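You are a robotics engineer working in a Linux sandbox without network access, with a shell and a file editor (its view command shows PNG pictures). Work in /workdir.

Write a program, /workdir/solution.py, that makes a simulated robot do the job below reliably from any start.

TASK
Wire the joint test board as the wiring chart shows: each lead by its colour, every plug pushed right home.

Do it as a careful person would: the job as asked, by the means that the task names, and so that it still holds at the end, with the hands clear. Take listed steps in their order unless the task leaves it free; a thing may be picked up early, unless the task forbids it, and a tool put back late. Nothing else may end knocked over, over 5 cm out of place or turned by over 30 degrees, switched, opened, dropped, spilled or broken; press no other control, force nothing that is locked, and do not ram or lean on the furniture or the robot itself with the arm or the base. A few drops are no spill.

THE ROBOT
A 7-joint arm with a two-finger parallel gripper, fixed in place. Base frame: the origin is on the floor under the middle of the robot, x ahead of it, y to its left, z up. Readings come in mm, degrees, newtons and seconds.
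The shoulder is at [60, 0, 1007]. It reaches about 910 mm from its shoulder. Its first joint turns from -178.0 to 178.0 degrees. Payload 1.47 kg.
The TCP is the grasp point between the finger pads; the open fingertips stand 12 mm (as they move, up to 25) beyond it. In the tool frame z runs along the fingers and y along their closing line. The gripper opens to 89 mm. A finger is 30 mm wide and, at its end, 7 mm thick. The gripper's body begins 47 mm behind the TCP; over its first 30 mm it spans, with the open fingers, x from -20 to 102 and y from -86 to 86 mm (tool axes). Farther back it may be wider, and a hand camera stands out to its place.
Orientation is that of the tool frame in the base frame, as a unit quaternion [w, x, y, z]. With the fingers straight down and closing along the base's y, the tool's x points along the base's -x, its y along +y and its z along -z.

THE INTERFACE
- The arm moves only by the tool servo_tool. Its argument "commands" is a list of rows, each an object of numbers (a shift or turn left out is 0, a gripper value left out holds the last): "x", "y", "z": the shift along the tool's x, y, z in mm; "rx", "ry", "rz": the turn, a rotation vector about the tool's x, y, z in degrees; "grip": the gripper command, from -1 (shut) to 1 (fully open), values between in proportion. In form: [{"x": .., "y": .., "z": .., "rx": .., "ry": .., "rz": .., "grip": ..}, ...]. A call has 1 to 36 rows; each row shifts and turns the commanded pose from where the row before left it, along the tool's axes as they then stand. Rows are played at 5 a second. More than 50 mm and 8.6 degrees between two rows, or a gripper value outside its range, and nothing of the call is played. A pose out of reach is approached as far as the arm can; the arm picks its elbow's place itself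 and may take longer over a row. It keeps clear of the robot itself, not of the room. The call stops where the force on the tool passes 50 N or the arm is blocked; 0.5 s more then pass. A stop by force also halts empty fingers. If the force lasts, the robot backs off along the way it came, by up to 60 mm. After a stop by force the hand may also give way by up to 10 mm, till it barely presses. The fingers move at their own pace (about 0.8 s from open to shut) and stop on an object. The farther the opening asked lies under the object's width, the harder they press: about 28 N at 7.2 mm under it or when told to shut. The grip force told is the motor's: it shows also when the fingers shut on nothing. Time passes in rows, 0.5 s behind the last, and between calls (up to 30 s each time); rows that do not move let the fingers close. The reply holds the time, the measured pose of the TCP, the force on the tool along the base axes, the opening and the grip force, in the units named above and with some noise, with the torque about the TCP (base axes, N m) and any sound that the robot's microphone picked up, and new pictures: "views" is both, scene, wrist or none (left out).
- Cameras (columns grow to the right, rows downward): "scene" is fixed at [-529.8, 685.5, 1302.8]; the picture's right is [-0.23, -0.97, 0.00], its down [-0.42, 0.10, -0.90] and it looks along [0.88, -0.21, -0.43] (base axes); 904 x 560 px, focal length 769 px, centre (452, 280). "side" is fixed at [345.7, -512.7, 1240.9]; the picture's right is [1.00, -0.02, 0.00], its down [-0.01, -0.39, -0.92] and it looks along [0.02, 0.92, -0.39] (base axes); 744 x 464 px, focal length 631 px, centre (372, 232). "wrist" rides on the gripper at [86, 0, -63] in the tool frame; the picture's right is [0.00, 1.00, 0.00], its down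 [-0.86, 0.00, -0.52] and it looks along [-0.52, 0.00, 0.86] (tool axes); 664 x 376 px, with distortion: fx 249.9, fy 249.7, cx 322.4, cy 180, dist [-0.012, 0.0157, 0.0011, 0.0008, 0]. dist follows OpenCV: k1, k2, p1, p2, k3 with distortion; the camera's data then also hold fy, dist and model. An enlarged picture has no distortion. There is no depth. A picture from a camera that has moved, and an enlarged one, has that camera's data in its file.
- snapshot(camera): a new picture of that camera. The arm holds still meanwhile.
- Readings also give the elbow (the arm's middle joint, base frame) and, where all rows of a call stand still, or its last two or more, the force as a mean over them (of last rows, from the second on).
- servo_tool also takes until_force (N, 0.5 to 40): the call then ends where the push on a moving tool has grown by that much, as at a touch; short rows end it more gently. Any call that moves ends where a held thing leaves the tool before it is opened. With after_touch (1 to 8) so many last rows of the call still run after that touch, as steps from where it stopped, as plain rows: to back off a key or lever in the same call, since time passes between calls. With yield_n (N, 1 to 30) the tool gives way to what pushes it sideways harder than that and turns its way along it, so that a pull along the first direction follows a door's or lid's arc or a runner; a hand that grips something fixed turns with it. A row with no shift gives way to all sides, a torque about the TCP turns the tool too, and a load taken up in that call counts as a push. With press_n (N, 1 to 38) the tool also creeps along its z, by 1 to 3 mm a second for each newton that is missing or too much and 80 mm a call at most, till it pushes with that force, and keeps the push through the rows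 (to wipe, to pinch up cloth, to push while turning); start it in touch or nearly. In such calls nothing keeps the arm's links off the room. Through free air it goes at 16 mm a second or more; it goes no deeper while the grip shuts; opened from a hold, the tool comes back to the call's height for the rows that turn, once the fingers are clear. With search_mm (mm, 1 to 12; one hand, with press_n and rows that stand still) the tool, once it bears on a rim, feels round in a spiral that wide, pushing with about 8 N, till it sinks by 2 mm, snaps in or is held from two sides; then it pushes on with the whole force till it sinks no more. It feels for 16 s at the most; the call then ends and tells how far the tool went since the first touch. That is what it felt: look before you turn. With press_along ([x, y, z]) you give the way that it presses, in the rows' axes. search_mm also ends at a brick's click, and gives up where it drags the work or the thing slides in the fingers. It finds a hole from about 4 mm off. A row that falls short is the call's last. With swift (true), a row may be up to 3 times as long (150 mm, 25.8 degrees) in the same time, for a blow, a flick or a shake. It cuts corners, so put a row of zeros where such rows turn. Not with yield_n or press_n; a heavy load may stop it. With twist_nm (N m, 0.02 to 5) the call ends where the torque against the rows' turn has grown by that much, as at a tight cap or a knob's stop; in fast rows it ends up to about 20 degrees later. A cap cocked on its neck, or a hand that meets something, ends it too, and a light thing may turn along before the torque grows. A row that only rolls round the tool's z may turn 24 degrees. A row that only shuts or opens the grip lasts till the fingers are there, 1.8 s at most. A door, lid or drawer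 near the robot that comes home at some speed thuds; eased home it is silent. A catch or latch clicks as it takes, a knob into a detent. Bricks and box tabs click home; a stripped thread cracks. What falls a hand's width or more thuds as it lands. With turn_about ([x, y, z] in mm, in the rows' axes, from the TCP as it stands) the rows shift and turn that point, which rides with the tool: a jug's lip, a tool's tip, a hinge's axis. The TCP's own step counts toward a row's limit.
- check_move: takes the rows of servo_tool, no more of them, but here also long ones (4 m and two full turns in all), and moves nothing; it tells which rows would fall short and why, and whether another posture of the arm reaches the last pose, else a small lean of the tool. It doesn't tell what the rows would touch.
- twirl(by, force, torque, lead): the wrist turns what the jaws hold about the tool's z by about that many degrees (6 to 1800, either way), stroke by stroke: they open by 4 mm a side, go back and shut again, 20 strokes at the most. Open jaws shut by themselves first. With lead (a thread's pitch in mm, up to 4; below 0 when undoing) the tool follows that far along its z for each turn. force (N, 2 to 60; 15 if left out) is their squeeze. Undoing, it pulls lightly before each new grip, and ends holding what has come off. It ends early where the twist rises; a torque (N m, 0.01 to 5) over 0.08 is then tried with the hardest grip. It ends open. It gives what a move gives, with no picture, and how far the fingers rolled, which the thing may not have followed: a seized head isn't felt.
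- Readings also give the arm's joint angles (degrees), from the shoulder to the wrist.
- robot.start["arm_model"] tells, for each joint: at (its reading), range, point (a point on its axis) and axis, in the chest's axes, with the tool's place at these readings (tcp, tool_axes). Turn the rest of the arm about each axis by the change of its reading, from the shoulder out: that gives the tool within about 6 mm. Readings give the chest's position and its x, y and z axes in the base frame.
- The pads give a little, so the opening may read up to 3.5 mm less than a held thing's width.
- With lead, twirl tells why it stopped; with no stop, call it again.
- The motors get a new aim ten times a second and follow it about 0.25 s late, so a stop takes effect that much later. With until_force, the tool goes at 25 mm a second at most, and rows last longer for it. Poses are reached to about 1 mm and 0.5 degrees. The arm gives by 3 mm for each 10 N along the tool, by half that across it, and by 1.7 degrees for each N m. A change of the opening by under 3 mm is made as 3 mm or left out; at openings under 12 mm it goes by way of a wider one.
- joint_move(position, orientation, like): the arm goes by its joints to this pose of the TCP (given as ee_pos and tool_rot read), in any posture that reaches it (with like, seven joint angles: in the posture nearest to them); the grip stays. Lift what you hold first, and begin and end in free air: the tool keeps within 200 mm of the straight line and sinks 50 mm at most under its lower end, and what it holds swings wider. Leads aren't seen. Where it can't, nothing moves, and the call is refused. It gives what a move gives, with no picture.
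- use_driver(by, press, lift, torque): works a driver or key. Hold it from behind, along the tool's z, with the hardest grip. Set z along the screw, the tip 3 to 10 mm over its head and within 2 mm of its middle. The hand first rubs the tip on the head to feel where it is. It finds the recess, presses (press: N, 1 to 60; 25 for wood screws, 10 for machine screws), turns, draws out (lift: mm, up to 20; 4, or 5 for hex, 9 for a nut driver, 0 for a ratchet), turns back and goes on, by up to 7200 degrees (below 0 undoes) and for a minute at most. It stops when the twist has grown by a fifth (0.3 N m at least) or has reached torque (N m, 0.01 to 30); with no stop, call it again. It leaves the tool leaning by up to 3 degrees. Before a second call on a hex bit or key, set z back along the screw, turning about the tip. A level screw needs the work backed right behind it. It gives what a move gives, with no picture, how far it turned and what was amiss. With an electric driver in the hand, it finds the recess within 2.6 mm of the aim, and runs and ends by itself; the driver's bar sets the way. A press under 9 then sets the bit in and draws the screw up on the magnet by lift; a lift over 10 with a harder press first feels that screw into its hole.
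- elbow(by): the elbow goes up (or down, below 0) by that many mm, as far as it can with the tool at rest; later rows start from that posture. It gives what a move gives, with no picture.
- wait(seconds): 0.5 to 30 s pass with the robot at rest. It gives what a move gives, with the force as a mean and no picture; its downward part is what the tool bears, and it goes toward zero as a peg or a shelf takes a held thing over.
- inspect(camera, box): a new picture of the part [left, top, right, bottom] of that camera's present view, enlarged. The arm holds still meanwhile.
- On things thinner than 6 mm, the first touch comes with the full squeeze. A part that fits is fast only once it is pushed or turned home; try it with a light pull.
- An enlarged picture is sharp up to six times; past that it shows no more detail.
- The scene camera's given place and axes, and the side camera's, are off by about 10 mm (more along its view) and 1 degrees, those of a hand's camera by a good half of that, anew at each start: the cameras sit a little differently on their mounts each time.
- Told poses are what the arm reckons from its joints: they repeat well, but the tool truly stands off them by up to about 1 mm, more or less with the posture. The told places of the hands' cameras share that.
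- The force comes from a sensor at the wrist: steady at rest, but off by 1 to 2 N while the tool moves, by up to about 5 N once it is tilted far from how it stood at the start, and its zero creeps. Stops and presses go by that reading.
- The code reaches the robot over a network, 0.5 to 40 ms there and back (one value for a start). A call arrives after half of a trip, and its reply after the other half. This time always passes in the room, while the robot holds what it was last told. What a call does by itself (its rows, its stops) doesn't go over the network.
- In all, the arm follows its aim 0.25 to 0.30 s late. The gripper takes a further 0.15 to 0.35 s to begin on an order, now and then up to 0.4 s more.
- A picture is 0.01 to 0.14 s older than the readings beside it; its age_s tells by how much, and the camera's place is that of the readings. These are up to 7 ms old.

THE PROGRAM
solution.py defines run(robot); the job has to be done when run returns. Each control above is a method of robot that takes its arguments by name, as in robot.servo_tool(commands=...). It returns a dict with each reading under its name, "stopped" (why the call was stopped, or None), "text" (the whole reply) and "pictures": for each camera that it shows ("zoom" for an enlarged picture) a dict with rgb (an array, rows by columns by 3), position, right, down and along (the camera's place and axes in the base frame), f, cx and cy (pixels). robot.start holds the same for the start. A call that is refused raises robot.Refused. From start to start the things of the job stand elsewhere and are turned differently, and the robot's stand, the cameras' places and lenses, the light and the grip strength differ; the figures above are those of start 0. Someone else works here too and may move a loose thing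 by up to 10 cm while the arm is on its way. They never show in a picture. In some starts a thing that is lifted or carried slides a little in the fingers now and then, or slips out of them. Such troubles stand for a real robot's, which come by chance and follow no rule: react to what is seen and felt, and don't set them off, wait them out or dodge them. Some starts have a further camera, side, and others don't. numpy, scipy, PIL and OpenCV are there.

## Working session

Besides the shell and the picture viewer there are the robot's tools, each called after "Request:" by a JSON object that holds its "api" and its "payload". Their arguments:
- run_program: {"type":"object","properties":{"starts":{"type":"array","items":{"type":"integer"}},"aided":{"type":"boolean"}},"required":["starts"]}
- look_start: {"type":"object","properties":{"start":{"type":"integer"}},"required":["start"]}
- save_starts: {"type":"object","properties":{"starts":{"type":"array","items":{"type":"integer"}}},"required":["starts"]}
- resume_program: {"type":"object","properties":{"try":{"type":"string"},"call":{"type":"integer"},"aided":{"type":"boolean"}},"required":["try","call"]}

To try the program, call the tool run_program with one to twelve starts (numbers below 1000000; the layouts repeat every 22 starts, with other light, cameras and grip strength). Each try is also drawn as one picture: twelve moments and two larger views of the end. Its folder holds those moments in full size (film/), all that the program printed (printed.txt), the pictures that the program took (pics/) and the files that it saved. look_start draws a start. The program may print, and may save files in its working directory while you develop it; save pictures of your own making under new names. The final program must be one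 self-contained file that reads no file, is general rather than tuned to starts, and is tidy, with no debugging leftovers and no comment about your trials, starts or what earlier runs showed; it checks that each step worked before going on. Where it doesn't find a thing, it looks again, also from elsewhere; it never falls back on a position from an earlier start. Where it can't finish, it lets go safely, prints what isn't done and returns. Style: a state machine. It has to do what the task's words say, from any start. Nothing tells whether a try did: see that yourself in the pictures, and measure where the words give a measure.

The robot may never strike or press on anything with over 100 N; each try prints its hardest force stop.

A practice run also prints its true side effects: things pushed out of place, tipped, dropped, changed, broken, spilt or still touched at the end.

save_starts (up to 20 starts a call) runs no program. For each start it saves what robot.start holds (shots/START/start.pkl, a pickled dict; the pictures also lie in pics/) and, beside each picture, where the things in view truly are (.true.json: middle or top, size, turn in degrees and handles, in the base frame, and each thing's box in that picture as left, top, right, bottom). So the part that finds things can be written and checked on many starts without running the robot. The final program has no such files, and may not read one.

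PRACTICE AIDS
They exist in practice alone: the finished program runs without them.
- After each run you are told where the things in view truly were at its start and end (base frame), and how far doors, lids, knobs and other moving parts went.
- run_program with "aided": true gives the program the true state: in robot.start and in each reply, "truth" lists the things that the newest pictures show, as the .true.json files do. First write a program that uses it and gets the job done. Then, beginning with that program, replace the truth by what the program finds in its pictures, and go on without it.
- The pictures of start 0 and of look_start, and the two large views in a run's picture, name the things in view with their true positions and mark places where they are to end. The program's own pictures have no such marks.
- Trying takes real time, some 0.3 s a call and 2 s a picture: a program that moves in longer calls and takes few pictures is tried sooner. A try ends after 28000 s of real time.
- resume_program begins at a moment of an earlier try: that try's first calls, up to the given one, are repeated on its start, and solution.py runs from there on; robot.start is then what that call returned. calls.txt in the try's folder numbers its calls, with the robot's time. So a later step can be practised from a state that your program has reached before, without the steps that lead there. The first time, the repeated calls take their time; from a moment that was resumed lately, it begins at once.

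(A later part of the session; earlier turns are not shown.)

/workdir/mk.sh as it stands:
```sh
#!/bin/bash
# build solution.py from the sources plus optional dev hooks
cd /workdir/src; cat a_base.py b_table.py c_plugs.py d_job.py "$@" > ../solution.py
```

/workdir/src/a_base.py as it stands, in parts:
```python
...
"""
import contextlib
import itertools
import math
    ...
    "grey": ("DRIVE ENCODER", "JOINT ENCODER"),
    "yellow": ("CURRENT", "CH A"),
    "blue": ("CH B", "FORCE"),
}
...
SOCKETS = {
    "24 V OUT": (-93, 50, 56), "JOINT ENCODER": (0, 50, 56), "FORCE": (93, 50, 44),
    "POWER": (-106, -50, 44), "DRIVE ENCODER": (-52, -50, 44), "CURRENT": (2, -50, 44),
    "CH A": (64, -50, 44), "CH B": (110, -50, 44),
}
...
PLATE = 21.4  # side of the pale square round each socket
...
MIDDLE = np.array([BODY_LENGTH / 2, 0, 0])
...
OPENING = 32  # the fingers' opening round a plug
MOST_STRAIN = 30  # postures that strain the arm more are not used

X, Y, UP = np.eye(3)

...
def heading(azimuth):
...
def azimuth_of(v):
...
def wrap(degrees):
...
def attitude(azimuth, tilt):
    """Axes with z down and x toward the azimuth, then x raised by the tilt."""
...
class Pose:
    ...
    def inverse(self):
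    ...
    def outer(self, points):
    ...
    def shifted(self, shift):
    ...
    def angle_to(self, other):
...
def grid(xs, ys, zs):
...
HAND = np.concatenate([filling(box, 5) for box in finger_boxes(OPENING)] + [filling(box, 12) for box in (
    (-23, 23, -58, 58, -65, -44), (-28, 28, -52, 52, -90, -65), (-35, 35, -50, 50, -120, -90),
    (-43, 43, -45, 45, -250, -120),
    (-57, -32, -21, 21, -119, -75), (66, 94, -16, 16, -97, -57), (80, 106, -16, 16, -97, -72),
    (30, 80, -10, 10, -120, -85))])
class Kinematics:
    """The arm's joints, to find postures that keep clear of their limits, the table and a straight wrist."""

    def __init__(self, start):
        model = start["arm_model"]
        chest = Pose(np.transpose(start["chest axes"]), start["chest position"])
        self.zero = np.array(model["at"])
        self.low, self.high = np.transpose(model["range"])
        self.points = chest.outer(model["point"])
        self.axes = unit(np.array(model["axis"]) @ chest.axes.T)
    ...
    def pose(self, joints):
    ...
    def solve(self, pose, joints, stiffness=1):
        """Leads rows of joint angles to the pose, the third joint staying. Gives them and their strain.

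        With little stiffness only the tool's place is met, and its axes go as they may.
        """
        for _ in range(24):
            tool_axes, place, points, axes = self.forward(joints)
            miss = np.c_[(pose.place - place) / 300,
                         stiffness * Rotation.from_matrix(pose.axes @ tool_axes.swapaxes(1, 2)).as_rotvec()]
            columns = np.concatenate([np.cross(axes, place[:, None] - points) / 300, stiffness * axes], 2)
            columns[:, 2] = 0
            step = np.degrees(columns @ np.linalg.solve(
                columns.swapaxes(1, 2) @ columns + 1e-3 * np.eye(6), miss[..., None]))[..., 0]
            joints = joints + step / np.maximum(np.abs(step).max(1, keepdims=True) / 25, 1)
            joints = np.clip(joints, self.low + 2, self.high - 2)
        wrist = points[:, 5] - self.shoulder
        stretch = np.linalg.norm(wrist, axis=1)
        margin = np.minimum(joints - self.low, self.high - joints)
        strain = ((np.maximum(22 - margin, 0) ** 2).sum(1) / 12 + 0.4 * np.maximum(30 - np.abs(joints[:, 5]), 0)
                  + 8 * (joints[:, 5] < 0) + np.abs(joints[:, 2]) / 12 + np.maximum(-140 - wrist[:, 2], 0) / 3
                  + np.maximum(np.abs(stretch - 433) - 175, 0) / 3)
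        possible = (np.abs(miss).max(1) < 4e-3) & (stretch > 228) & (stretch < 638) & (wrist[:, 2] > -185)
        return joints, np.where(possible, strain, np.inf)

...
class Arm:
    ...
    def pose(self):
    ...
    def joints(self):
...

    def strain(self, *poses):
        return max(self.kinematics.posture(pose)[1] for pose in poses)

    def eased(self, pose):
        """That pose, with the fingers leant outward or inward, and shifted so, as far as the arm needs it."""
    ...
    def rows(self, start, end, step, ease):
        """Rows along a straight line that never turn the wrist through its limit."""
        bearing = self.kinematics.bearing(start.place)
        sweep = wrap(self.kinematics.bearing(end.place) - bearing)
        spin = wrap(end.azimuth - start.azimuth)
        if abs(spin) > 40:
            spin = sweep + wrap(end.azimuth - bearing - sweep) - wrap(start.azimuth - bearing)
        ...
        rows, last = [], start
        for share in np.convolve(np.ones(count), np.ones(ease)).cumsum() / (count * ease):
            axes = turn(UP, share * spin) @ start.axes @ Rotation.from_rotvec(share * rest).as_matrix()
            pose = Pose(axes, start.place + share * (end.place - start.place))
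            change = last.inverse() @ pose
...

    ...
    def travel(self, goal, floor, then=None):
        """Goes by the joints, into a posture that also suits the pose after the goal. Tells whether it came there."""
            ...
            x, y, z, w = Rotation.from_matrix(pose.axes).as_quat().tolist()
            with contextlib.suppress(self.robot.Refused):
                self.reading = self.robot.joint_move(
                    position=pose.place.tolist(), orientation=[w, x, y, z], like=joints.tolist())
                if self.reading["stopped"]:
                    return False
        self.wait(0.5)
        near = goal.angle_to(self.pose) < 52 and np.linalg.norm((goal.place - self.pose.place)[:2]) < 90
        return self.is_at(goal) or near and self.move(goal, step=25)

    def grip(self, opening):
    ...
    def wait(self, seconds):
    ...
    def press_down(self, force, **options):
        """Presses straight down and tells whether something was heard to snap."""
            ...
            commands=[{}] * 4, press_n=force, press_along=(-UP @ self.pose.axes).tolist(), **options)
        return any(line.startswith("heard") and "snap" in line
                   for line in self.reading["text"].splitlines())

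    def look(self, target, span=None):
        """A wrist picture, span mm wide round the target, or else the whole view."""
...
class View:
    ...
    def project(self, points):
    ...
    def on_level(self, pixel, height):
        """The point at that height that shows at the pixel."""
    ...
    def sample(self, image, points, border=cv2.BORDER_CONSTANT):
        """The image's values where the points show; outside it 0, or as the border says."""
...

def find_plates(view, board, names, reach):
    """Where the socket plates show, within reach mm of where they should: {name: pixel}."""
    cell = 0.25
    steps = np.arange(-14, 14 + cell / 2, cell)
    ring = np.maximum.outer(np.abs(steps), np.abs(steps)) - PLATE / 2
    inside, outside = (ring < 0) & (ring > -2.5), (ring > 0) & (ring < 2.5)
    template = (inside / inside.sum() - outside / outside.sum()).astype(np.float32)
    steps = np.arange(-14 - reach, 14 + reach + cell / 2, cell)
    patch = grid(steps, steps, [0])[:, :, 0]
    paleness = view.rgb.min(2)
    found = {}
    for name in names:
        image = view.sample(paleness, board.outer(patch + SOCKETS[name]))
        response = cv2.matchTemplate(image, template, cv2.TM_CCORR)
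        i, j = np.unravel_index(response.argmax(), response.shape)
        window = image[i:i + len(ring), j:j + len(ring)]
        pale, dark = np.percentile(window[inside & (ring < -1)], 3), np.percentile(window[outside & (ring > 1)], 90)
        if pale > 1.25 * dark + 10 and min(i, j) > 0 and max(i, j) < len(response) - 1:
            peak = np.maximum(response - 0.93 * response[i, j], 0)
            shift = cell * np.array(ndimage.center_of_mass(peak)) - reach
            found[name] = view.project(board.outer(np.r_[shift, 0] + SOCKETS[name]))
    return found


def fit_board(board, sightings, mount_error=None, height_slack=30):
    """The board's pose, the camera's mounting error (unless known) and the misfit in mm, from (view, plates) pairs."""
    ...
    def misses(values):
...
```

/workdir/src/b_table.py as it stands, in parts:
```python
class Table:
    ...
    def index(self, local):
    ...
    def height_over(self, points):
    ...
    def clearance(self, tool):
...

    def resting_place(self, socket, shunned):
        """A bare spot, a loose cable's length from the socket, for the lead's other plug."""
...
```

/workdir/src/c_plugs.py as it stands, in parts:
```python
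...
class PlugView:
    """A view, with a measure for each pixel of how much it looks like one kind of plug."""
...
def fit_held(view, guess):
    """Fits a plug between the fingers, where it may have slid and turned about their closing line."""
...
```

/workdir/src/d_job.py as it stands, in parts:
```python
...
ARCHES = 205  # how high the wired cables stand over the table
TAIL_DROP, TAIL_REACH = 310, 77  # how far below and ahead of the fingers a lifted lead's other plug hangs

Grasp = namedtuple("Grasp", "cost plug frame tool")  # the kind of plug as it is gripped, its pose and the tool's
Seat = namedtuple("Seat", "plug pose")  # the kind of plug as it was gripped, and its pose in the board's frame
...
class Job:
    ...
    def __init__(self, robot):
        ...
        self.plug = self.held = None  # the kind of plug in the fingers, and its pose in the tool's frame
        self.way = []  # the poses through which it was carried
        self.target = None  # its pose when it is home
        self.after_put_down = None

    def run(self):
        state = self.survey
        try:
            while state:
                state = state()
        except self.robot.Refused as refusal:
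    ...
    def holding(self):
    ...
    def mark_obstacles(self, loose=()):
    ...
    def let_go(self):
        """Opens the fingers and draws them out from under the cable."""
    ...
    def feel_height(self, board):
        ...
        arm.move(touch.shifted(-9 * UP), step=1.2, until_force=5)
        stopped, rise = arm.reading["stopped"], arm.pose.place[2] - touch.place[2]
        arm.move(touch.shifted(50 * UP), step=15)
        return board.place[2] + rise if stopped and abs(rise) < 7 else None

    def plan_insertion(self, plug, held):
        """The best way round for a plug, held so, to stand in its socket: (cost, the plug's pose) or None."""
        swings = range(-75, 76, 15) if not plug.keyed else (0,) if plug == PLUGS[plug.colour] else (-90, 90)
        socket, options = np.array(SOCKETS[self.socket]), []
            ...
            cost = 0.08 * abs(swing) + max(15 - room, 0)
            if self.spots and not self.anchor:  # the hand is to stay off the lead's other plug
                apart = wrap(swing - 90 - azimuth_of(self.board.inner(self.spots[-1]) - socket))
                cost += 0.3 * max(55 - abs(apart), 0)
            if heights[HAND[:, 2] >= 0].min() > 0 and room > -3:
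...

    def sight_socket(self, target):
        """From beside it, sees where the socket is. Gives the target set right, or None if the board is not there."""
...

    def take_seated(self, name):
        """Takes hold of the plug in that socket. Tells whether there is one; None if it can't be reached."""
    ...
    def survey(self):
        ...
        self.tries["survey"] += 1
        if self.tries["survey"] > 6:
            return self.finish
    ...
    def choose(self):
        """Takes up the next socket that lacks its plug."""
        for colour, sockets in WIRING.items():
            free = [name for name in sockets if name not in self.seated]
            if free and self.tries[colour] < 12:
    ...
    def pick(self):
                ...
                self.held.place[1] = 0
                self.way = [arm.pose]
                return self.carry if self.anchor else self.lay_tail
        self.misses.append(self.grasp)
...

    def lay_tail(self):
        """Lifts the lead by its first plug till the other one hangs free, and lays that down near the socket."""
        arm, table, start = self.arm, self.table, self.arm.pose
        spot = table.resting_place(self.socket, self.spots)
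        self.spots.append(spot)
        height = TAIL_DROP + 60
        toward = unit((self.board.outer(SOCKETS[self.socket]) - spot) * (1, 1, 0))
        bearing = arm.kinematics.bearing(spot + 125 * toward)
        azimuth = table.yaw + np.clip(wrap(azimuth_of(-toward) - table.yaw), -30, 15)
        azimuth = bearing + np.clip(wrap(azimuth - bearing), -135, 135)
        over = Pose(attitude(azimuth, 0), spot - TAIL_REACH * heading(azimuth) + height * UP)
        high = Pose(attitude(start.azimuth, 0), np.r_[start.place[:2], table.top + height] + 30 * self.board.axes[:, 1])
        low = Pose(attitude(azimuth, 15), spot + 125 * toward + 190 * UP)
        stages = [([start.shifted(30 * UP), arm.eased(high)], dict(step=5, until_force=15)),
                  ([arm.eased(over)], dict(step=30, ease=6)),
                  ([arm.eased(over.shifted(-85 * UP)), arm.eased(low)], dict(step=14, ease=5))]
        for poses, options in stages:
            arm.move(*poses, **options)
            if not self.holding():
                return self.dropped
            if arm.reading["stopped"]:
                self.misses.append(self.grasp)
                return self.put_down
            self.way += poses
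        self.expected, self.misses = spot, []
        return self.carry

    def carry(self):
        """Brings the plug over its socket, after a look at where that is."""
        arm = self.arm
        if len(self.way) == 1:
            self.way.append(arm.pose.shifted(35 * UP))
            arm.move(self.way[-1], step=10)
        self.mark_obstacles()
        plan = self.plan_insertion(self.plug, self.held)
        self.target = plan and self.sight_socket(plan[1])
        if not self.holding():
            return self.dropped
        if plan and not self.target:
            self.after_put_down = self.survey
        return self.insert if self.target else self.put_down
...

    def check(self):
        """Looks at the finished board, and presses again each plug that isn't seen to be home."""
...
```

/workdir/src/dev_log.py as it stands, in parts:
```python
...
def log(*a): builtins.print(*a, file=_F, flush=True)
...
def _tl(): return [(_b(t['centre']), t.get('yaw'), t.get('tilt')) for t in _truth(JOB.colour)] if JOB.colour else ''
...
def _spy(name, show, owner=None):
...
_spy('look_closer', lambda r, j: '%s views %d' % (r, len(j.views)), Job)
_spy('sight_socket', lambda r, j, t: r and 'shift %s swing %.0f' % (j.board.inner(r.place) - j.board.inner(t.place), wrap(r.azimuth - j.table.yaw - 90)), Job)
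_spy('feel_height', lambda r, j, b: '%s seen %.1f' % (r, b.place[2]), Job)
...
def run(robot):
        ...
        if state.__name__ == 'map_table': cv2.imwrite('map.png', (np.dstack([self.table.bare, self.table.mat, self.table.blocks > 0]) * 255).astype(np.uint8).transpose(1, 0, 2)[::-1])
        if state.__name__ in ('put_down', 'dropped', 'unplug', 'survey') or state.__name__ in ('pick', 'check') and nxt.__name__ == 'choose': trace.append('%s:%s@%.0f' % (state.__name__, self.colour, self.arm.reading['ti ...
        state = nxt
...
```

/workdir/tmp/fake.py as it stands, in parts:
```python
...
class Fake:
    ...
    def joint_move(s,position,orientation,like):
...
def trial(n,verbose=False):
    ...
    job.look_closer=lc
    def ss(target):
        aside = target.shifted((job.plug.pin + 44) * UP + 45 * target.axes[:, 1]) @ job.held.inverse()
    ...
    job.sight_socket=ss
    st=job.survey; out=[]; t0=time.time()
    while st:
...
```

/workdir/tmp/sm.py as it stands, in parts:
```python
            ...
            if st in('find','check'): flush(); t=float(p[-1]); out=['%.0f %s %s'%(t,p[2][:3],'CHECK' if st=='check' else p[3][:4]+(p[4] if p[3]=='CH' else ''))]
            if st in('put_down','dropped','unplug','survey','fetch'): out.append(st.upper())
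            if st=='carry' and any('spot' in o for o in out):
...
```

```bash
cd /workdir/src && cp -r /workdir/src /workdir/tmp/src_014 && python3 - <<'E'
import re
def sub(f,a,b,n=1):
    s=open(f).read(); assert s.count(a)>=1,(f,a); assert n!=1 or s.count(a)==1,(f,a,s.count(a)); open(f,'w').write(s.replace(a,b))
A='a_base.py'
sub(A,'"yellow": ("CURRENT", "CH A")','"yellow": ("CH A", "CURRENT")')
sub(A,'''MOST_STRAIN = 30  # postures that strain the arm more are not used
''','''MOST_STRAIN = 30  # postures that strain the arm more are not used
MAST = np.array([-165, 165])  # where the mast on the robot's stand is, from the shoulder
''')
sub(A,'''    """The arm's joints, to find postures that keep clear of their limits, the table and a straight wrist."""''',
'''    """The arm's joints, to find postures clear of their limits, the table, the mast and a straight wrist."""''')
sub(A,'''        wrist = points[:, 5] - self.shoulder
        stretch = np.linalg.norm(wrist, axis=1)
''','''        elbow, wrist = points[:, 3] - self.shoulder, points[:, 5] - self.shoulder
        stretch = np.linalg.norm(wrist, axis=1)
        gap = np.linalg.norm(np.linspace(elbow, wrist, 7)[..., :2] - MAST, axis=-1).min(0)
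''')
sub(A,'''                  + np.maximum(np.abs(stretch - 433) - 175, 0) / 3)''','''                  + np.maximum(np.abs(stretch - 433) - 175, 0) / 3 + np.maximum(140 - gap, 0) ** 2 / 70)''')
sub(A,'''        for share in np.convolve(np.ones(count), np.ones(ease)).cumsum() / (count * ease):
''','''        speeds = np.convolve(np.ones(count), np.hanning(ease + 2)[1:-1])
        for share in speeds.cumsum() / speeds.sum():
''')
sub(A,'''            with contextlib.suppress(self.robot.Refused):
                self.reading = self.robot.joint_move(
                    position=pose.place.tolist(), orientation=[w, x, y, z], like=joints.tolist())
                if self.reading["stopped"]:
                    return False
''','''            try:
                self.reading = self.robot.joint_move(
                    position=pose.place.tolist(), orientation=[w, x, y, z], like=joints.tolist())
            except self.robot.Refused:  # the next leg must at least begin as high
                self.move(self.pose.shifted(max(pose.place[2] - self.pose.place[2], 0) * UP))
            if self.reading["stopped"]:
                return False
''')
sub(A,'import contextlib\n','')
sub(A,'''        return any(line.startswith("heard") and "snap" in line
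                   for line in self.reading["text"].splitlines())
''','''        return self.heard("snap")
''')
sub(A,'''    def strain(self, *poses):''','''    def heard(self, sound):
        return any(line.startswith("heard") and sound in line for line in self.reading["text"].splitlines())

    def strain(self, *poses):''')
s=open(A).read(); i=s.index('def find_plates'); j=s.index('def fit_board')
s=s[:i]+'''def find_plates(view, board, names, reach):
    """Where the socket plates show, within reach mm of where they should: {name: pixel}."""
    cell, rim = 0.25, 14
    steps = np.arange(-rim - reach, rim + reach + cell / 2, cell)
    patch = grid(steps, steps, [0])[:, :, 0]
    half, gap, inner = round(PLATE / 2 / cell), round(1.3 / cell), slice(round(rim / cell), -round(rim / cell))
    paleness = np.log(view.rgb.min(2) + 5)
    found = {}
    for name in names:
        points = board.outer(patch + SOCKETS[name])
        image, clear = view.sample(paleness, points), view.sample(view.clear, points)
        sides = []
        for axis, sign in itertools.product((0, 1), (-1, 1)):
            contrast = np.roll(image, sign * gap, axis) - np.roll(image, -sign * gap, axis)
            edge = ndimage.uniform_filter1d(clear * np.tanh(contrast / 0.4), 2 * (half - gap) + 1, 1 - axis)
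            sides.append(np.roll(edge, -sign * half, axis)[inner, inner])
        score = np.min(sides, 0)
        if score.max() > 0.4:
            shift = cell * np.array(ndimage.center_of_mass(np.maximum(score - 0.7 * score.max(), 0))) - reach
            found[name] = view.project(board.outer(np.r_[shift, 0] + SOCKETS[name]))
    return found


'''+s[j:]
open(A,'w').write(s)

B='b_table.py'
s=open(B).read(); i=s.index('    def resting_place')
s=s[:i]+'''    def resting_place(self, socket, hand, shunned):
        """A bare spot, a loose cable's span from the socket, for the lead's other plug.

        hand is the bearing on the board from which the hand will reach to that socket.
        """
        from_board = ndimage.distance_transform_edt(self.blocks == 0) * self.CELL
        room = ndimage.distance_transform_edt(self.bare | (from_board < 25)) * self.CELL
        offset = (self.cells - SOCKETS[socket])[..., :2]
        distance = np.linalg.norm(offset, axis=-1)
        bearing = np.degrees(np.arctan2(offset[..., 1], offset[..., 0]))
        cost = (np.maximum(45 - room, 0) ** 2 / 20 + np.maximum(60 - from_board, 0) ** 2 / 20
                + 0.4 * np.abs(distance - 160) + 0.1 * np.abs(bearing)
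                + 0.5 * np.maximum(55 - np.abs(bearing - hand), 0))
        for spot in shunned:
            cost += 0.5 * np.maximum(30 - np.linalg.norm(self.cells - self.board.inner(spot), axis=-1), 0)
        cost[(room == 0) | (from_board < 15) | (np.abs(bearing) > 70) | (self.cells[..., 1] > 80)] += 1000
        return self.board.outer(self.cells[np.unravel_index(cost.argmin(), cost.shape)])
'''
open(B,'w').write(s)

D='d_job.py'
sub(D,'TAIL_DROP, TAIL_REACH = 310, 77','TAIL_DROP, TAIL_REACH = 325, 60')
sub(D,'''        self.way = []  # the poses through which it was carried
''','')
sub(D,'''        self.after_put_down = None

    def run''','''
    def run''')
sub(D,'''        stopped, rise = arm.reading["stopped"], arm.pose.place[2] - touch.place[2]
''','''        stopped, rise = arm.reading["stopped"], arm.pose.place[2] + 1.6 - touch.place[2]  # the arm gives a little
''')
sub(D,'''            if self.spots and not self.anchor:  # the hand is to stay off the lead's other plug
                apart = wrap(swing - 90 - azimuth_of(self.board.inner(self.spots[-1]) - socket))
''','''            if tail is not None:
                apart = wrap(swing - 90 - azimuth_of(self.board.inner(tail) - socket))
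''')
sub(D,'''    def plan_insertion(self, plug, held):
        """The best way round for a plug, held so, to stand in its socket: (cost, the plug's pose) or None."""
''','''    def plan_insertion(self, plug, held, tail=None):
        """The best way round for a plug, held so, to stand in its socket: (cost, the plug's pose) or None.

        The hand is to stay off the tail, the place of the lead's other plug.
        """
''')
s=open(D).read(); i=s.index('    def sight_socket'); j=s.index('    def take_seated')
s=s[:i]+'''    def sight_socket(self):
        """Sets the target right by the socket plates that show near it."""
        view, shifts = self.arm.look(self.target.place), []
        for name, pixel in find_plates(view, self.board, SOCKETS.keys() - self.seated.keys(), 5).items():
            socket = self.board.outer(SOCKETS[name])
            if np.linalg.norm(socket - self.target.place) < 130:
                shifts.append(view.on_level(pixel, socket[2]) - socket)
        if shifts:
            self.target = self.target.shifted(np.median(shifts, 0))

    def over(self, height):
        """The tool's pose that holds the plug's tip so high over its socket."""
        return self.target.shifted((self.plug.pin + height) * UP) @ self.held.inverse()

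'''+s[j:]
i=s.index('    def lay_tail'); j=s.index('    def check(self)')
s=s[:i]+'''    def lay_tail(self):
        """Lifts the lead by its first plug till the other one hangs free, and lays that down near the socket."""
        arm, table, start = self.arm, self.table, self.arm.pose
        plan = self.plan_insertion(self.plug, self.held)
        spot = table.resting_place(self.socket, wrap(plan[1].azimuth - table.yaw - 180) if plan else -90, self.spots)
        self.spots.append(spot)
        outward = azimuth_of(self.board.inner(spot) - SOCKETS[self.socket])
        bearing = arm.kinematics.bearing(spot)
        azimuth = bearing + np.clip(wrap(table.yaw + max(outward, -20) - bearing), -125, 125)
        touch = Pose(attitude(azimuth, 0), spot - TAIL_REACH * heading(azimuth) + TAIL_DROP * UP)
        high = Pose(attitude(start.azimuth, 0), np.r_[start.place[:2], touch.place[2] + 55] + 30 * self.board.axes[:, 1])
        low = Pose(attitude(azimuth, 15), spot - 165 * heading(azimuth) + 190 * UP)
        stages = [([start.shifted(30 * UP), arm.eased(high)], dict(step=5, until_force=15)),
                  ([arm.eased(touch.shifted(55 * UP))], dict(step=26, ease=12)),
                  ([arm.eased(touch), arm.eased(low)], dict(step=12, ease=8))]
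        for poses, options in stages:
            arm.move(*poses, **options)
            if not self.holding():
                return self.dropped
            if arm.reading["stopped"]:
                return self.put_back
        self.expected, self.misses = spot, []
        return self.carry

    def carry(self):
        """Turns the plug upright and brings it over its socket."""
        if self.anchor:
            self.arm.move(self.arm.pose.shifted(35 * UP), step=10)
        self.mark_obstacles()
        plan = self.plan_insertion(self.plug, self.held, None if self.anchor else self.expected)
        self.target = plan and plan[1]
        there = plan and self.travel(self.over(40), self.over(0), 105)
        if not self.holding():
            return self.dropped
        if not there:
            return self.put_back if self.anchor else self.set_down
        self.sight_socket()
        return self.insert

    def insert(self):
        """Sees how the plug sits in the fingers, sets it upright over the socket and presses it home."""
        arm, pin = self.arm, self.plug.pin
        arm.move(self.over(14), step=5, until_force=10)
        for _ in range(4):
            if not self.holding():
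                return self.dropped
            guess = arm.pose @ self.held
            fit = fit_held(PlugView(arm.look(guess.outer(MIDDLE), 76), self.plug, self.board, held=True), guess)
            if fit.score < 0.5:
                continue
            self.held = arm.pose.inverse() @ fit.pose
            if self.table.clearance(self.over(-pin)) < -4:
                break
            if fit.pose.angle_to(guess) > 12:
                arm.move(self.over(14), step=8)
            elif arm.move(self.over(3), step=4, until_force=10):
                snapped = arm.press_down(23, search_mm=4)
                if not snapped and self.holding() and arm.pose.place[2] < self.over(-3).place[2]:
                    snapped = arm.press_down(30)
                if snapped:
                    self.seated[self.socket] = Seat(self.plug, self.board.inverse() @ self.target)
                    self.misses = []
                    self.let_go()
                    return self.choose
                arm.move(arm.pose.shifted(pin * UP), self.over(14), step=5)
        if not self.holding():
            return self.dropped
        return self.put_back if self.anchor else self.set_down

    def put_back(self):
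        """Takes the plug back over the place where it was picked up."""
        place = self.grasp.tool
        self.travel(place.shifted(60 * UP), place, 105)
        self.misses.append(self.grasp)
        self.expected = place.place * (1, 1, 0) + self.table.top * UP
        return self.set_down

    def set_down(self):
        """Lowers the plug till it touches and lets go of it, to begin anew."""
        arm = self.arm
        height = self.table.height_over(arm.pose.outer(HAND)).min()
        arm.move(arm.pose.shifted(-max(height - 1, 0) * UP), step=4, until_force=4)
        self.let_go()
        return self.survey

    def dropped(self):
        """The plug has slipped out of the fingers: it is to be looked for under them."""
        self.expected, self.misses = self.arm.pose.place * (1, 1, 0) + self.table.top * UP, []
        self.let_go()
        return self.choose

    def unplug(self):
        """The lead's loose plug can't be had where it lies: draws the other one again, to lay it down anew."""
        arm, name = self.arm, self.anchor
        self.misses = []
        taken = self.take_seated(name)
        if taken is None:
            return self.choose
        drawn = arm.pose.shifted(30 * UP)
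        if taken and not (arm.move(drawn, step=1.2) or arm.move(drawn, step=1.2)):
            self.let_go()
            return self.choose
        del self.seated[name]
        self.socket = name
        if not self.holding():
            return self.dropped
        self.grasp = Grasp(0, self.plug, arm.pose @ self.held, arm.pose)
        self.travel(arm.eased(Pose(attitude(arm.pose.azimuth, 10), arm.pose.place + 50 * UP)), height=105)
        return self.lay_tail

'''+s[j:]
open(D,'w').write(s)
sub(D,'''                self.way = [arm.pose]
''','')
sub(D,'''        if self.tries["survey"] > 6:''','''        if self.tries["survey"] > 4:''')
sub(D,'''        """Takes up the next socket that lacks its plug."""
''','''        """Takes up the next socket that lacks its plug."""
        self.tries["survey"] = 0
''')
L='dev_log.py'
s=open(L).read(); i=s.index("_spy('sight_socket'"); j=s.index('\n',i)
s=s[:i]+"""_spy('sight_socket', lambda r, j: 'shift %s swing %.0f' % (j.board.inner(j.target.place) - SOCKETS[j.socket], wrap(j.target.azimuth - j.table.yaw - 90)), Job)
_move = Arm.move
def move(self, *p, **k):
    r = _move(self, *p, **k)
    if k.get('ease') == 12 and SWING and 'truth' in self.reading:
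        for _ in range(5):
            self.wait(0.7); log('    swing', self.reading['time_s'], _tl())
    return r
Arm.move = move
SWING, LIMIT = True, 950"""+s[j:]
s=s.replace("    while state:\n","    while state and self.arm.reading['time_s'] < LIMIT:\n").replace("('put_down', 'dropped'","('put_back', 'set_down', 'dropped'")
open(L,'w').write(s)
E
cd /workdir && ./mk.sh dev_log.py && cd tmp && sed -i "s/('put_down','dropped'/('put_back','set_down','dropped'/" sm.py && python3 - <<'E'
s=open('fake.py').read()
i=s.index('    def ss(target)'); j=s.index('    st=job.survey')
s=s[:i]+'    job.sight_socket=lambda:None\n'+s[j:]
s=s.replace("in('put_down',","in('put_back','set_down',")
open('fake.py','w').write(s)
E
nproc; (for n in 0 2 4 9 12 15 18 20 21; do python3 fake.py v $n > f_$n.txt 2>&1 & done; wait); for n in 0 2 4 9 12 15 18 20 21; do cut -c1-420 f_$n.txt; done
```

```text
2
0 yaw -24 r 570 t 376 legs 96 cpu 45 r g5 th28 spot[   8 -162] sw-15 J6=44 | r g1 th28 sw45 J6=38 | g g6 th28 spot[  66 -158] sw0 J6=30 | g g4 th28 sw0 J6=-48 | y g5 th28 spot[222 -22] sw45 J6=54 | y g2 th28 sw-15 J6=36 | b g5 th28 spot[270 -50] sw30 J6=47 | b g2 th28 sw60 J6=65
     insert servo strain inf jump 14 J[  27.  -45.   75.  156. -173.   10.  173.]
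2 yaw -46 r 680 t 377 legs 94 cpu 45 r g13 th20 spot[  14 -156] sw-15 J6=59 | r g2 th28 sw45 J6=29 | g g7 th28 spot[  70 -154] sw0 J6=36 | g g2 th28 sw0 J6=25 | y g10 th24 spot[224 -50] sw-15 J6=47 | y g0 th28 sw0 J6=33 | b g22 th11 spot[270 -50] sw-15 J6=77 | b g2 th28 sw60 J6=49
4 yaw -64 r 653 t 367 legs 87 cpu 42 r g4 th28 spot[  12 -158] sw-15 J6=77 | r g3 th28 sw45 J6=28 | g g4 th28 spot[  58 -152] sw0 J6=59 | g g1 th28 sw0 J6=49 | y g4 th28 spot[224 -50] sw0 J6=55 | y g0 th28 sw0 J6=56 | b g9 th24 spot[270 -50] sw0 J6=58 | b g2 th28 sw75 J6=42
9 yaw -59 r 603 t 365 legs 87 cpu 43 r g4 th28 spot[  14 -156] sw-15 J6=65 | r g3 th28 sw75 J6=39 | g g4 th28 spot[  74 -148] sw0 J6=50 | g g1 th28 sw0 J6=40 | y g4 th28 spot[224 -50] sw0 J6=45 | y g0 th28 sw0 J6=48 | b g5 th28 spot[270 -50] sw-15 J6=54 | b g2 th28 sw60 J6=42
12 yaw -70 r 619 t 381 legs 96 cpu 44 r g5 th28 spot[  12 -158] sw0 J6=85 | r g2 th28 sw45 J6=30 | g g5 th28 spot[  50 -154] sw0 J6=82 | g g1 th28 sw0 J6=61 | y g5 th28 spot[224 -50] sw0 J6=75 | y g1 th28 sw0 J6=78 | b g5 th28 spot[270 -40] sw-15 J6=84 | b g3 th28 sw75 J6=34
15 yaw -45 r 524 t 381 legs 100 cpu 44 r g5 th28 spot[  14 -156] sw-15 J6=71 | r g2 th28 sw-60 J6=98 | g g6 th28 spot[  68 -156] sw0 J6=52 | g g1 th28 sw0 J6=39 | y g5 th28 spot[224 -50] sw-15 J6=55 | y g1 th28 sw0 J6=47 | b g6 th28 spot[232  54] sw75 J6=62 | b g2 th28 sw60 J6=49
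     insert servo strain 87 jump 2 J[102.  17.  25. 124. -72.  78. 139.]
     insert servo strain inf jump 6 J[108.  66.   0.  42. -51. 108. 123.]
Traceback (most recent call last):
  File "/workdir/tmp/fake.py", line 72, in <module>
    for n in sys.argv[2:]: trial(int(n),sys.argv[1]=='v')
                           ~~~~~^^^^^^^^^^^^^^^^^^^^^^^^^
  File "/workdir/tmp/fake.py", line 39, in trial
    mat=[t for t in T if t['name']=='kitting board'][0]; M=Pose(turn(UP,mat['yaw']),mat['centre'])
        ~~~~~~~~~~~~~~~~~~~~~~~~~~~~~~~~~~~~~~~~~~~~^^^
IndexError: list index out of range
20 yaw -64 r 658 t 368 legs 88 cpu 43 r g5 th28 spot[  12 -158] sw-15 J6=70 | r g3 th28 sw75 J6=32 | g g4 th28 spot[  72 -150] sw0 J6=53 | g g1 th28 sw0 J6=43 | y g4 th28 spot[224 -50] sw0 J6=49 | y g0 th28 sw0 J6=51 | b g10 th24 spot[270 -50] sw0 J6=52 | b g2 th28 sw60 J6=35
21 yaw -59 r 723 t 361 legs 84 cpu 41 r g4 th28 spot[  14 -156] sw0 J6=56 | r g3 th28 sw75 J6=28 | g g4 th28 spot[  74 -148] sw0 J6=54 | g g1 th28 sw0 J6=44 | y g4 th28 spot[224 -50] sw0 J6=49 | y g0 th28 sw0 J6=51 | b g4 th28 spot[270 -50] sw0 J6=47 | b g2 th28 sw60 J6=29
```

```bash
cd /workdir && sed -i 's/"blue": ("CH B", "FORCE")/"blue": ("FORCE", "CH B")/' src/a_base.py && ./mk.sh dev_log.py && cd tmp && (SEED=1 N=0 timeout 500 python3 smoke.py > s1.txt 2>&1 & for n in 2 15 21; do python3 fake.py v $n 2>&1 | sed 's/.*| y g[^|]*| y g[^|]*|//' | cut -c1-300; done; wait); tail -5 s1.txt; grep -c . /tmp/dbg.txt; grep -A8 Traceback /tmp/dbg.txt | head -20
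```

```text
 b g22 th11 spot[250  80] sw45 J6=57 | b g0 th28 sw-15 J6=39
 b g6 th28 spot[250  80] sw45 J6=38 | b g2 th28 sw-15 J6=51
     insert servo strain 87 jump 2 J[102.  17.  25. 124. -72.  78. 139.]
     insert servo strain inf jump 6 J[108.  66.   0.  42. -51. 108. 123.]
 b g6 th28 spot[250  80] sw45 J6=27 | b g0 th28 sw0 J6=47
t 482.2999999999925 survey:None@26 pick:grey@146 check:blue@454 check:blue@475
515
```

Request:
{"api": "run_program", "payload": {"starts": [0,2,3,12,14,15,18,21], "aided": true}}

```text
start 0: the program ran to its end; ended at 695 s after 403 calls; force stops 0; side effects: none; picture: runs/015_start0/film.png
truly, at the start (base frame, mm): red lead middle [560.0, 231.0, 761.0]; red plug middle [474.0, 182.0, 765.0], turned -46.0 degrees; red plug middle [508.0, 147.0, 765.0], turned -46.0 degrees; grey lead middle [430.0, 367.0, 761.0]; grey plug middle [343.0, 316.0, 765.0], turned -46.0 degrees; grey plug middle [376.0, 282.0, 765.0], turned -46.0 degrees; yellow lead middle [495.0, 299.0, 761.0]; yellow plug middle [408.0, 248.0, 765.0], turned -46.0 degrees; yellow plug middle [441.0, 214.0, 765.0], turned -46.0 degrees; blue lead middle [625.0, 164.0, 761.0]; blue plug middle [538.0, 113.0, 765.0], turned -46.0 degrees; blue plug middle [571.0, 78.0, 765.0], turned -46.0 degrees; kitting board middle [505.0, 244.0, 754.0], turned -46.0 degrees
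truly, at the end (base frame, mm): red lead middle [133.0, 558.0, 902.0]; red plug middle [115.0, 502.0, 807.0], turned -35.0 degrees; red plug middle [161.0, 592.0, 819.0], turned 26.0 degrees; grey lead middle [231.0, 507.0, 829.0]; grey plug middle [249.0, 561.0, 817.0], turned -19.0 degrees; grey plug middle [166.0, 484.0, 805.0], turned -19.0 degrees; yellow lead middle [255.0, 495.0, 877.0]; yellow plug middle [277.0, 446.0, 805.0], turned 12.0 degrees; yellow plug middle [218.0, 466.0, 805.0], turned -34.0 degrees; blue lead middle [308.0, 495.0, 858.0]; blue plug middle [337.0, 531.0, 805.0], turned 25.0 degrees; blue plug middle [320.0, 430.0, 805.0], turned 100.0 degrees; joint test board middle [232.0, 514.0, 777.0], turned -19.0 degrees; wiring chart middle [312.0, 826.0, 883.0], turned -43.0 degrees
truly, parts that move: test lamp switch turns from -7 (shut) to 7 (open) degrees: 7 at the start, 7 to 7 on the way, 7 at the end; tracker power switch turns from -7 (shut) to 7 (open) degrees: -7 at the start, -7 to -7 on the way, -7 at the end; log key slides from 0 (shut) to 5 (open) mm: -0 at the start, -0 to -0 on the way, -0 at the end
t 694.6 survey:None@32 unplug:grey@276 check:blue@685

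start 2: the program ran to its end; ended at 885 s after 533 calls; force stops 0; side effects: none; picture: runs/015_start2/film.png
truly, at the start (base frame, mm): red lead middle [675.0, 293.0, 761.0]; red plug middle [591.0, 242.0, 765.0], turned -44.0 degrees; red plug middle [625.0, 208.0, 765.0], turned -44.0 degrees; grey lead middle [541.0, 425.0, 761.0]; grey plug middle [456.0, 372.0, 765.0], turned -44.0 degrees; grey plug middle [490.0, 338.0, 765.0], turned -44.0 degrees; yellow lead middle [608.0, 359.0, 761.0]; yellow plug middle [522.0, 306.0, 765.0], turned -44.0 degrees; yellow plug middle [557.0, 272.0, 765.0], turned -44.0 degrees; blue lead middle [743.0, 228.0, 761.0]; blue plug middle [657.0, 174.0, 765.0], turned -44.0 degrees; blue plug middle [691.0, 141.0, 765.0], turned -44.0 degrees; joint test board middle [346.0, 564.0, 777.0], turned -42.0 degrees; kitting board middle [620.0, 304.0, 754.0], turned -44.0 degrees
truly, at the end (base frame, mm): red lead middle [270.0, 645.0, 902.0]; red plug middle [234.0, 597.0, 807.0], turned -57.0 degrees; red plug middle [310.0, 663.0, 819.0], turned 8.0 degrees; grey lead middle [280.0, 458.0, 774.0]; grey plug middle [389.0, 387.0, 758.0], turned 65.0 degrees; grey plug middle [249.0, 553.0, 803.0], turned -108.0 degrees; yellow lead middle [364.0, 523.0, 887.0]; yellow plug middle [361.0, 484.0, 805.0], turned -71.0 degrees; yellow plug middle [315.0, 525.0, 805.0], turned -57.0 degrees; blue lead middle [423.0, 501.0, 890.0]; blue plug middle [449.0, 540.0, 805.0], turned 5.0 degrees; blue plug middle [396.0, 453.0, 805.0], turned 125.0 degrees; joint test board middle [346.0, 564.0, 777.0], turned -42.0 degrees; wiring chart middle [432.0, 889.0, 883.0], turned -50.0 degrees
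truly, parts that move: test lamp switch turns from -7 (shut) to 7 (open) degrees: 7 at the start, 7 to 7 on the way, 7 at the end
Not done: no grey plug is home in DRIVE ENCODER.
Not done: no grey plug is home in JOINT ENCODER.
t 884.5 survey:None@34 pick:grey@194 set_down:grey@341 survey:grey@365 pick:grey@398 pick:grey@447 pick:grey@470 pick:grey@552 pick:grey@593 pick:grey@620

start 3: the program ran to its end; ended at 788 s after 479 calls; force stops 0; side effects: none; picture: runs/015_start3/film.png
truly, at the start (base frame, mm): red lead middle [619.0, 275.0, 761.0]; red plug middle [530.0, 233.0, 765.0], turned -51.0 degrees; red plug middle [560.0, 196.0, 765.0], turned -51.0 degrees; grey lead middle [501.0, 421.0, 761.0]; grey plug middle [410.0, 378.0, 765.0], turned -51.0 degrees; grey plug middle [440.0, 340.0, 765.0], turned -51.0 degrees; yellow lead middle [560.0, 347.0, 761.0]; yellow plug middle [469.0, 304.0, 765.0], turned -51.0 degrees; yellow plug middle [499.0, 267.0, 765.0], turned -51.0 degrees; blue lead middle [679.0, 202.0, 761.0]; blue plug middle [587.0, 159.0, 765.0], turned -51.0 degrees; blue plug middle [617.0, 121.0, 765.0], turned -51.0 degrees; kitting board middle [566.0, 292.0, 754.0], turned -51.0 degrees
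truly, at the end (base frame, mm): red lead middle [216.0, 655.0, 834.0]; red plug middle [230.0, 672.0, 819.0], turned -74.0 degrees; red plug middle [151.0, 609.0, 807.0], turned -46.0 degrees; grey lead middle [256.0, 595.0, 834.0]; grey plug middle [297.0, 607.0, 817.0], turned -45.0 degrees; grey plug middle [189.0, 571.0, 805.0], turned -45.0 degrees; yellow lead middle [252.0, 565.0, 827.0]; yellow plug middle [273.0, 490.0, 805.0], turned -57.0 degrees; yellow plug middle [228.0, 533.0, 805.0], turned -52.0 degrees; blue lead middle [332.0, 512.0, 894.0]; blue plug middle [363.0, 541.0, 805.0], turned 2.0 degrees; blue plug middle [306.0, 457.0, 805.0], turned 29.0 degrees; joint test board middle [262.0, 571.0, 777.0], turned -45.0 degrees; kitting board middle [566.0, 292.0, 754.0], turned -51.0 degrees; violet test lamp cord middle [721.0, 463.0, 756.0]
truly, parts that move: test lamp switch turns from -7 (shut) to 7 (open) degrees: 7 at the start, 7 to 7 on the way, 7 at the end
t 787.8 survey:None@35 pick:red@152 put_back:yellow@514 set_down:yellow@522 survey:yellow@543 check:blue@747 check:blue@778

start 12: the program ran to its end; ended at 643 s after 379 calls; force stops 0; side effects: none; picture: runs/015_start12/film.png
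truly, at the start (base frame, mm): red lead middle [459.0, 278.0, 761.0]; red plug middle [375.0, 225.0, 765.0], turned -44.0 degrees; red plug middle [409.0, 192.0, 765.0], turned -44.0 degrees; grey lead middle [324.0, 408.0, 761.0]; grey plug middle [238.0, 355.0, 765.0], turned -44.0 degrees; grey plug middle [273.0, 321.0, 765.0], turned -44.0 degrees; yellow lead middle [391.0, 343.0, 761.0]; yellow plug middle [306.0, 289.0, 765.0], turned -44.0 degrees; yellow plug middle [340.0, 256.0, 765.0], turned -44.0 degrees; blue lead middle [527.0, 213.0, 761.0]; blue plug middle [441.0, 159.0, 765.0], turned -44.0 degrees; blue plug middle [476.0, 125.0, 765.0], turned -44.0 degrees; kitting board middle [404.0, 288.0, 754.0], turned -44.0 degrees; violet test lamp cord middle [544.0, 428.0, 756.0]; violet test lamp plug middle [672.0, 233.0, 825.0], turned -135.0 degrees; tracker power switch middle [598.0, 598.0, 800.0], turned to -7.0 degrees (shut -7.0, open 7.0)
truly, at the end (base frame, mm): red lead middle [57.0, 681.0, 838.0]; red plug middle [29.0, 666.0, 807.0], turned -70.0 degrees; red plug middle [127.0, 691.0, 819.0], turned -113.0 degrees; grey lead middle [112.0, 658.0, 857.0]; grey plug middle [162.0, 605.0, 817.0], turned -69.0 degrees; grey plug middle [50.0, 617.0, 806.0], turned -68.0 degrees; yellow lead middle [131.0, 547.0, 838.0]; yellow plug middle [93.0, 508.0, 805.0], turned -69.0 degrees; yellow plug middle [69.0, 565.0, 805.0], turned -74.0 degrees; blue lead middle [190.0, 466.0, 868.0]; blue plug middle [110.0, 465.0, 805.0], turned -176.0 degrees; blue plug middle [196.0, 518.0, 805.0], turned -39.0 degrees; joint test board middle [115.0, 586.0, 777.0], turned -68.0 degrees; test lamp switch middle [479.0, 676.0, 779.0], turned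 to 7.0 degrees (shut -7.0, open 7.0); kitting board middle [404.0, 288.0, 754.0], turned -44.0 degrees; violet test lamp middle [475.0, 707.0, 792.0], turned -173.0 degrees
truly, parts that move: tracker power switch turns from -7 (shut) to 7 (open) degrees: -7 at the start, -7 to -7 on the way, -7 at the end; test lamp switch turns from -7 (shut) to 7 (open) degrees: 7 at the start, 7 to 7 on the way, 7 at the end
t 642.6 survey:None@36 check:blue@604 check:blue@632

start 14: the program ran to its end; ended at 971 s after 577 calls; force stops 0; side effects: none; picture: runs/015_start14/film.png
truly, at the start (base frame, mm): red lead middle [691.0, 286.0, 761.0]; red plug middle [606.0, 236.0, 765.0], turned -45.0 degrees; red plug middle [640.0, 202.0, 765.0], turned -45.0 degrees; grey lead middle [559.0, 420.0, 761.0]; grey plug middle [473.0, 368.0, 765.0], turned -45.0 degrees; grey plug middle [506.0, 334.0, 765.0], turned -45.0 degrees; yellow lead middle [625.0, 353.0, 761.0]; yellow plug middle [538.0, 301.0, 765.0], turned -45.0 degrees; yellow plug middle [572.0, 267.0, 765.0], turned -45.0 degrees; blue lead middle [758.0, 220.0, 761.0]; blue plug middle [671.0, 168.0, 765.0], turned -45.0 degrees; blue plug middle [705.0, 134.0, 765.0], turned -45.0 degrees; joint test board middle [358.0, 599.0, 777.0], turned -43.0 degrees
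truly, at the end (base frame, mm): red lead middle [285.0, 679.0, 902.0]; red plug middle [246.0, 634.0, 807.0], turned -58.0 degrees; red plug middle [324.0, 698.0, 819.0], turned 3.0 degrees; grey lead middle [270.0, 517.0, 780.0]; grey plug middle [224.0, 450.0, 675.0], turned -118.0 degrees; grey plug middle [286.0, 597.0, 805.0], turned -43.0 degrees; yellow lead middle [625.0, 353.0, 761.0]; yellow plug middle [538.0, 301.0, 765.0], turned -46.0 degrees; yellow plug middle [572.0, 267.0, 765.0], turned -45.0 degrees; blue lead middle [758.0, 220.0, 761.0]; blue plug middle [671.0, 168.0, 765.0], turned -45.0 degrees; blue plug middle [705.0, 134.0, 765.0], turned -45.0 degrees; joint test board middle [358.0, 599.0, 777.0], turned -43.0 degrees; wiring chart middle [452.0, 905.0, 883.0], turned -45.0 degrees; test lamp switch middle [727.0, 711.0, 779.0], turned to 7.0 degrees (shut -7.0, open 7.0); violet test lamp middle [723.0, 743.0, 792.0], turned -173.0 degrees
truly, parts that move: test lamp switch turns from -7 (shut) to 7 (open) degrees: 7 at the start, 7 to 7 on the way, 7 at the end
t 971.4 survey:None@32 unplug:grey@288 put_back:grey@462 set_down:grey@469 survey:grey@490 pick:grey@516 put_back:grey@544 set_down:grey@551 survey:grey@572 pick:grey@601 unplug:grey@634 unplug:grey@737 pick:grey@817 pick:grey@838 unplug:grey@895

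start 15: the program ran to its end; ended at 730 s after 498 calls; force stops 0; side effects: none; picture: runs/015_start15/film.png
truly, at the start (base frame, mm): red lead middle [465.0, 231.0, 761.0]; red plug middle [378.0, 185.0, 765.0], turned -48.0 degrees; red plug middle [410.0, 149.0, 765.0], turned -48.0 degrees; grey lead middle [339.0, 371.0, 761.0]; grey plug middle [251.0, 323.0, 765.0], turned -48.0 degrees; grey plug middle [283.0, 288.0, 765.0], turned -48.0 degrees; yellow lead middle [402.0, 301.0, 761.0]; yellow plug middle [313.0, 253.0, 765.0], turned -48.0 degrees; yellow plug middle [346.0, 218.0, 765.0], turned -48.0 degrees; blue lead middle [529.0, 162.0, 761.0]; blue plug middle [439.0, 114.0, 765.0], turned -48.0 degrees; blue plug middle [472.0, 78.0, 765.0], turned -48.0 degrees; joint test board middle [139.0, 498.0, 777.0], turned -35.0 degrees; kitting board middle [411.0, 246.0, 754.0], turned -48.0 degrees
truly, at the end (base frame, mm): red lead middle [53.0, 568.0, 902.0]; red plug middle [23.0, 517.0, 807.0], turned -34.0 degrees; red plug middle [91.0, 591.0, 819.0], turned 13.0 degrees; grey lead middle [89.0, 426.0, 788.0]; grey plug middle [187.0, 333.0, 758.0], turned 61.0 degrees; grey plug middle [68.0, 486.0, 805.0], turned -36.0 degrees; yellow lead middle [161.0, 462.0, 885.0]; yellow plug middle [163.0, 420.0, 805.0], turned -51.0 degrees; yellow plug middle [112.0, 455.0, 805.0], turned -36.0 degrees; blue lead middle [225.0, 442.0, 890.0]; blue plug middle [244.0, 485.0, 805.0], turned 11.0 degrees; blue plug middle [201.0, 393.0, 805.0], turned 130.0 degrees; joint test board middle [139.0, 498.0, 777.0], turned -35.0 degrees
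truly, parts that move: test lamp switch turns from -7 (shut) to 7 (open) degrees: 7 at the start, 7 to 7 on the way, 7 at the end
Not done: no grey plug is home in JOINT ENCODER.
t 729.6 survey:None@34 unplug:grey@281 unplug:grey@299 unplug:grey@318 unplug:grey@336 unplug:grey@355 unplug:grey@374 unplug:grey@392 unplug:grey@411 unplug:grey@430 unplug:grey@448 unplug:grey@467

start 18: the program ran to its end; ended at 953 s after 537 calls; force stops 0; side effects: jb blue lead a is still touched; picture: runs/015_start18/film.png
truly, at the start (base frame, mm): red lead middle [574.0, 331.0, 761.0]; red plug middle [491.0, 277.0, 765.0], turned -43.0 degrees; red plug middle [526.0, 245.0, 765.0], turned -43.0 degrees; grey lead middle [437.0, 460.0, 761.0]; grey plug middle [353.0, 405.0, 765.0], turned -43.0 degrees; grey plug middle [388.0, 372.0, 765.0], turned -43.0 degrees; yellow lead middle [505.0, 395.0, 761.0]; yellow plug middle [421.0, 340.0, 765.0], turned -43.0 degrees; yellow plug middle [456.0, 307.0, 765.0], turned -43.0 degrees; blue lead middle [643.0, 266.0, 761.0]; blue plug middle [558.0, 211.0, 765.0], turned -43.0 degrees; blue plug middle [593.0, 178.0, 765.0], turned -43.0 degrees
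truly, at the end (base frame, mm): red lead middle [193.0, 696.0, 903.0]; red plug middle [162.0, 645.0, 807.0], turned -49.0 degrees; red plug middle [228.0, 721.0, 819.0], turned 12.0 degrees; grey lead middle [263.0, 669.0, 838.0]; grey plug middle [207.0, 616.0, 805.0], turned -33.0 degrees; grey plug middle [306.0, 670.0, 817.0], turned 147.0 degrees; yellow lead middle [302.0, 593.0, 885.0]; yellow plug middle [304.0, 551.0, 805.0], turned -48.0 degrees; yellow plug middle [253.0, 586.0, 805.0], turned -49.0 degrees; blue lead middle [493.0, 601.0, 847.0]; blue plug middle [424.0, 605.0, 917.0], turned -119.0 degrees; blue plug middle [555.0, 519.0, 759.0], turned 125.0 degrees; joint test board middle [278.0, 629.0, 777.0], turned -34.0 degrees; test lamp switch middle [621.0, 746.0, 779.0], turned to 7.0 degrees (shut -7.0, open 7.0); violet test lamp middle [617.0, 778.0, 792.0], turned -173.0 degrees; kitting board middle [519.0, 341.0, 754.0], turned -43.0 degrees
truly, parts that move: test lamp switch turns from -7 (shut) to 7 (open) degrees: 7 at the start, 7 to 7 on the way, 7 at the end; tracker power switch turns from -7 (shut) to 7 (open) degrees: -7 at the start, -7 to -7 on the way, -7 at the end; log key slides from 0 (shut) to 5 (open) mm: -0 at the start, -0 to -0 on the way, -0 at the end
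t 953.4 survey:None@32 unplug:grey@291 unplug:blue@625 pick:blue@699 unplug:blue@731 unplug:blue@814 pick:blue@889 unplug:blue@922

start 21: the program ran to its end; ended at 976 s after 598 calls; force stops 0; side effects: none; picture: runs/015_start21/film.png
truly, at the start (base frame, mm): red lead middle [511.0, 303.0, 761.0]; red plug middle [421.0, 263.0, 765.0], turned -52.0 degrees; red plug middle [451.0, 225.0, 765.0], turned -52.0 degrees; grey lead middle [395.0, 451.0, 761.0]; grey plug middle [304.0, 410.0, 765.0], turned -52.0 degrees; grey plug middle [333.0, 372.0, 765.0], turned -52.0 degrees; yellow lead middle [453.0, 377.0, 761.0]; yellow plug middle [361.0, 335.0, 765.0], turned -52.0 degrees; yellow plug middle [391.0, 298.0, 765.0], turned -52.0 degrees; blue lead middle [570.0, 229.0, 761.0]; blue plug middle [477.0, 188.0, 765.0], turned -52.0 degrees; blue plug middle [507.0, 150.0, 765.0], turned -52.0 degrees; kitting board middle [458.0, 321.0, 754.0], turned -52.0 degrees; joint test board middle [215.0, 662.0, 777.0], turned -55.0 degrees
truly, at the end (base frame, mm): red lead middle [159.0, 755.0, 903.0]; red plug middle [113.0, 719.0, 807.0], turned -70.0 degrees; red plug middle [202.0, 766.0, 819.0], turned 21.0 degrees; grey lead middle [224.0, 702.0, 842.0]; grey plug middle [256.0, 690.0, 817.0], turned -54.0 degrees; grey plug middle [144.0, 675.0, 805.0], turned -55.0 degrees; yellow lead middle [278.0, 563.0, 806.0]; yellow plug middle [211.0, 579.0, 805.0], turned -56.0 degrees; yellow plug middle [225.0, 464.0, 760.0], turned -36.0 degrees; blue lead middle [570.0, 229.0, 761.0]; blue plug middle [477.0, 188.0, 765.0], turned -52.0 degrees; blue plug middle [507.0, 150.0, 765.0], turned -52.0 degrees; joint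 test board middle [215.0, 661.0, 777.0], turned -55.0 degrees; kitting board middle [458.0, 321.0, 754.0], turned -52.0 degrees; violet test lamp cord middle [615.0, 499.0, 756.0]; test lamp switch middle [550.0, 747.0, 779.0], turned to 7.0 degrees (shut -7.0, open 7.0)
truly, parts that move: test lamp switch turns from -7 (shut) to 7 (open) degrees: 7 at the start, 7 to 7 on the way, 7 at the end; tracker power switch turns from -7 (shut) to 7 (open) degrees: -7 at the start, -7 to -7 on the way, -7 at the end
t 975.6 survey:None@32 set_down:grey@281 survey:grey@305 pick:grey@334 unplug:grey@491 unplug:grey@575 put_back:grey@697 set_down:grey@704 survey:grey@728 pick:yellow@874 pick:yellow@892 pick:yellow@912 pick:yellow@944
```

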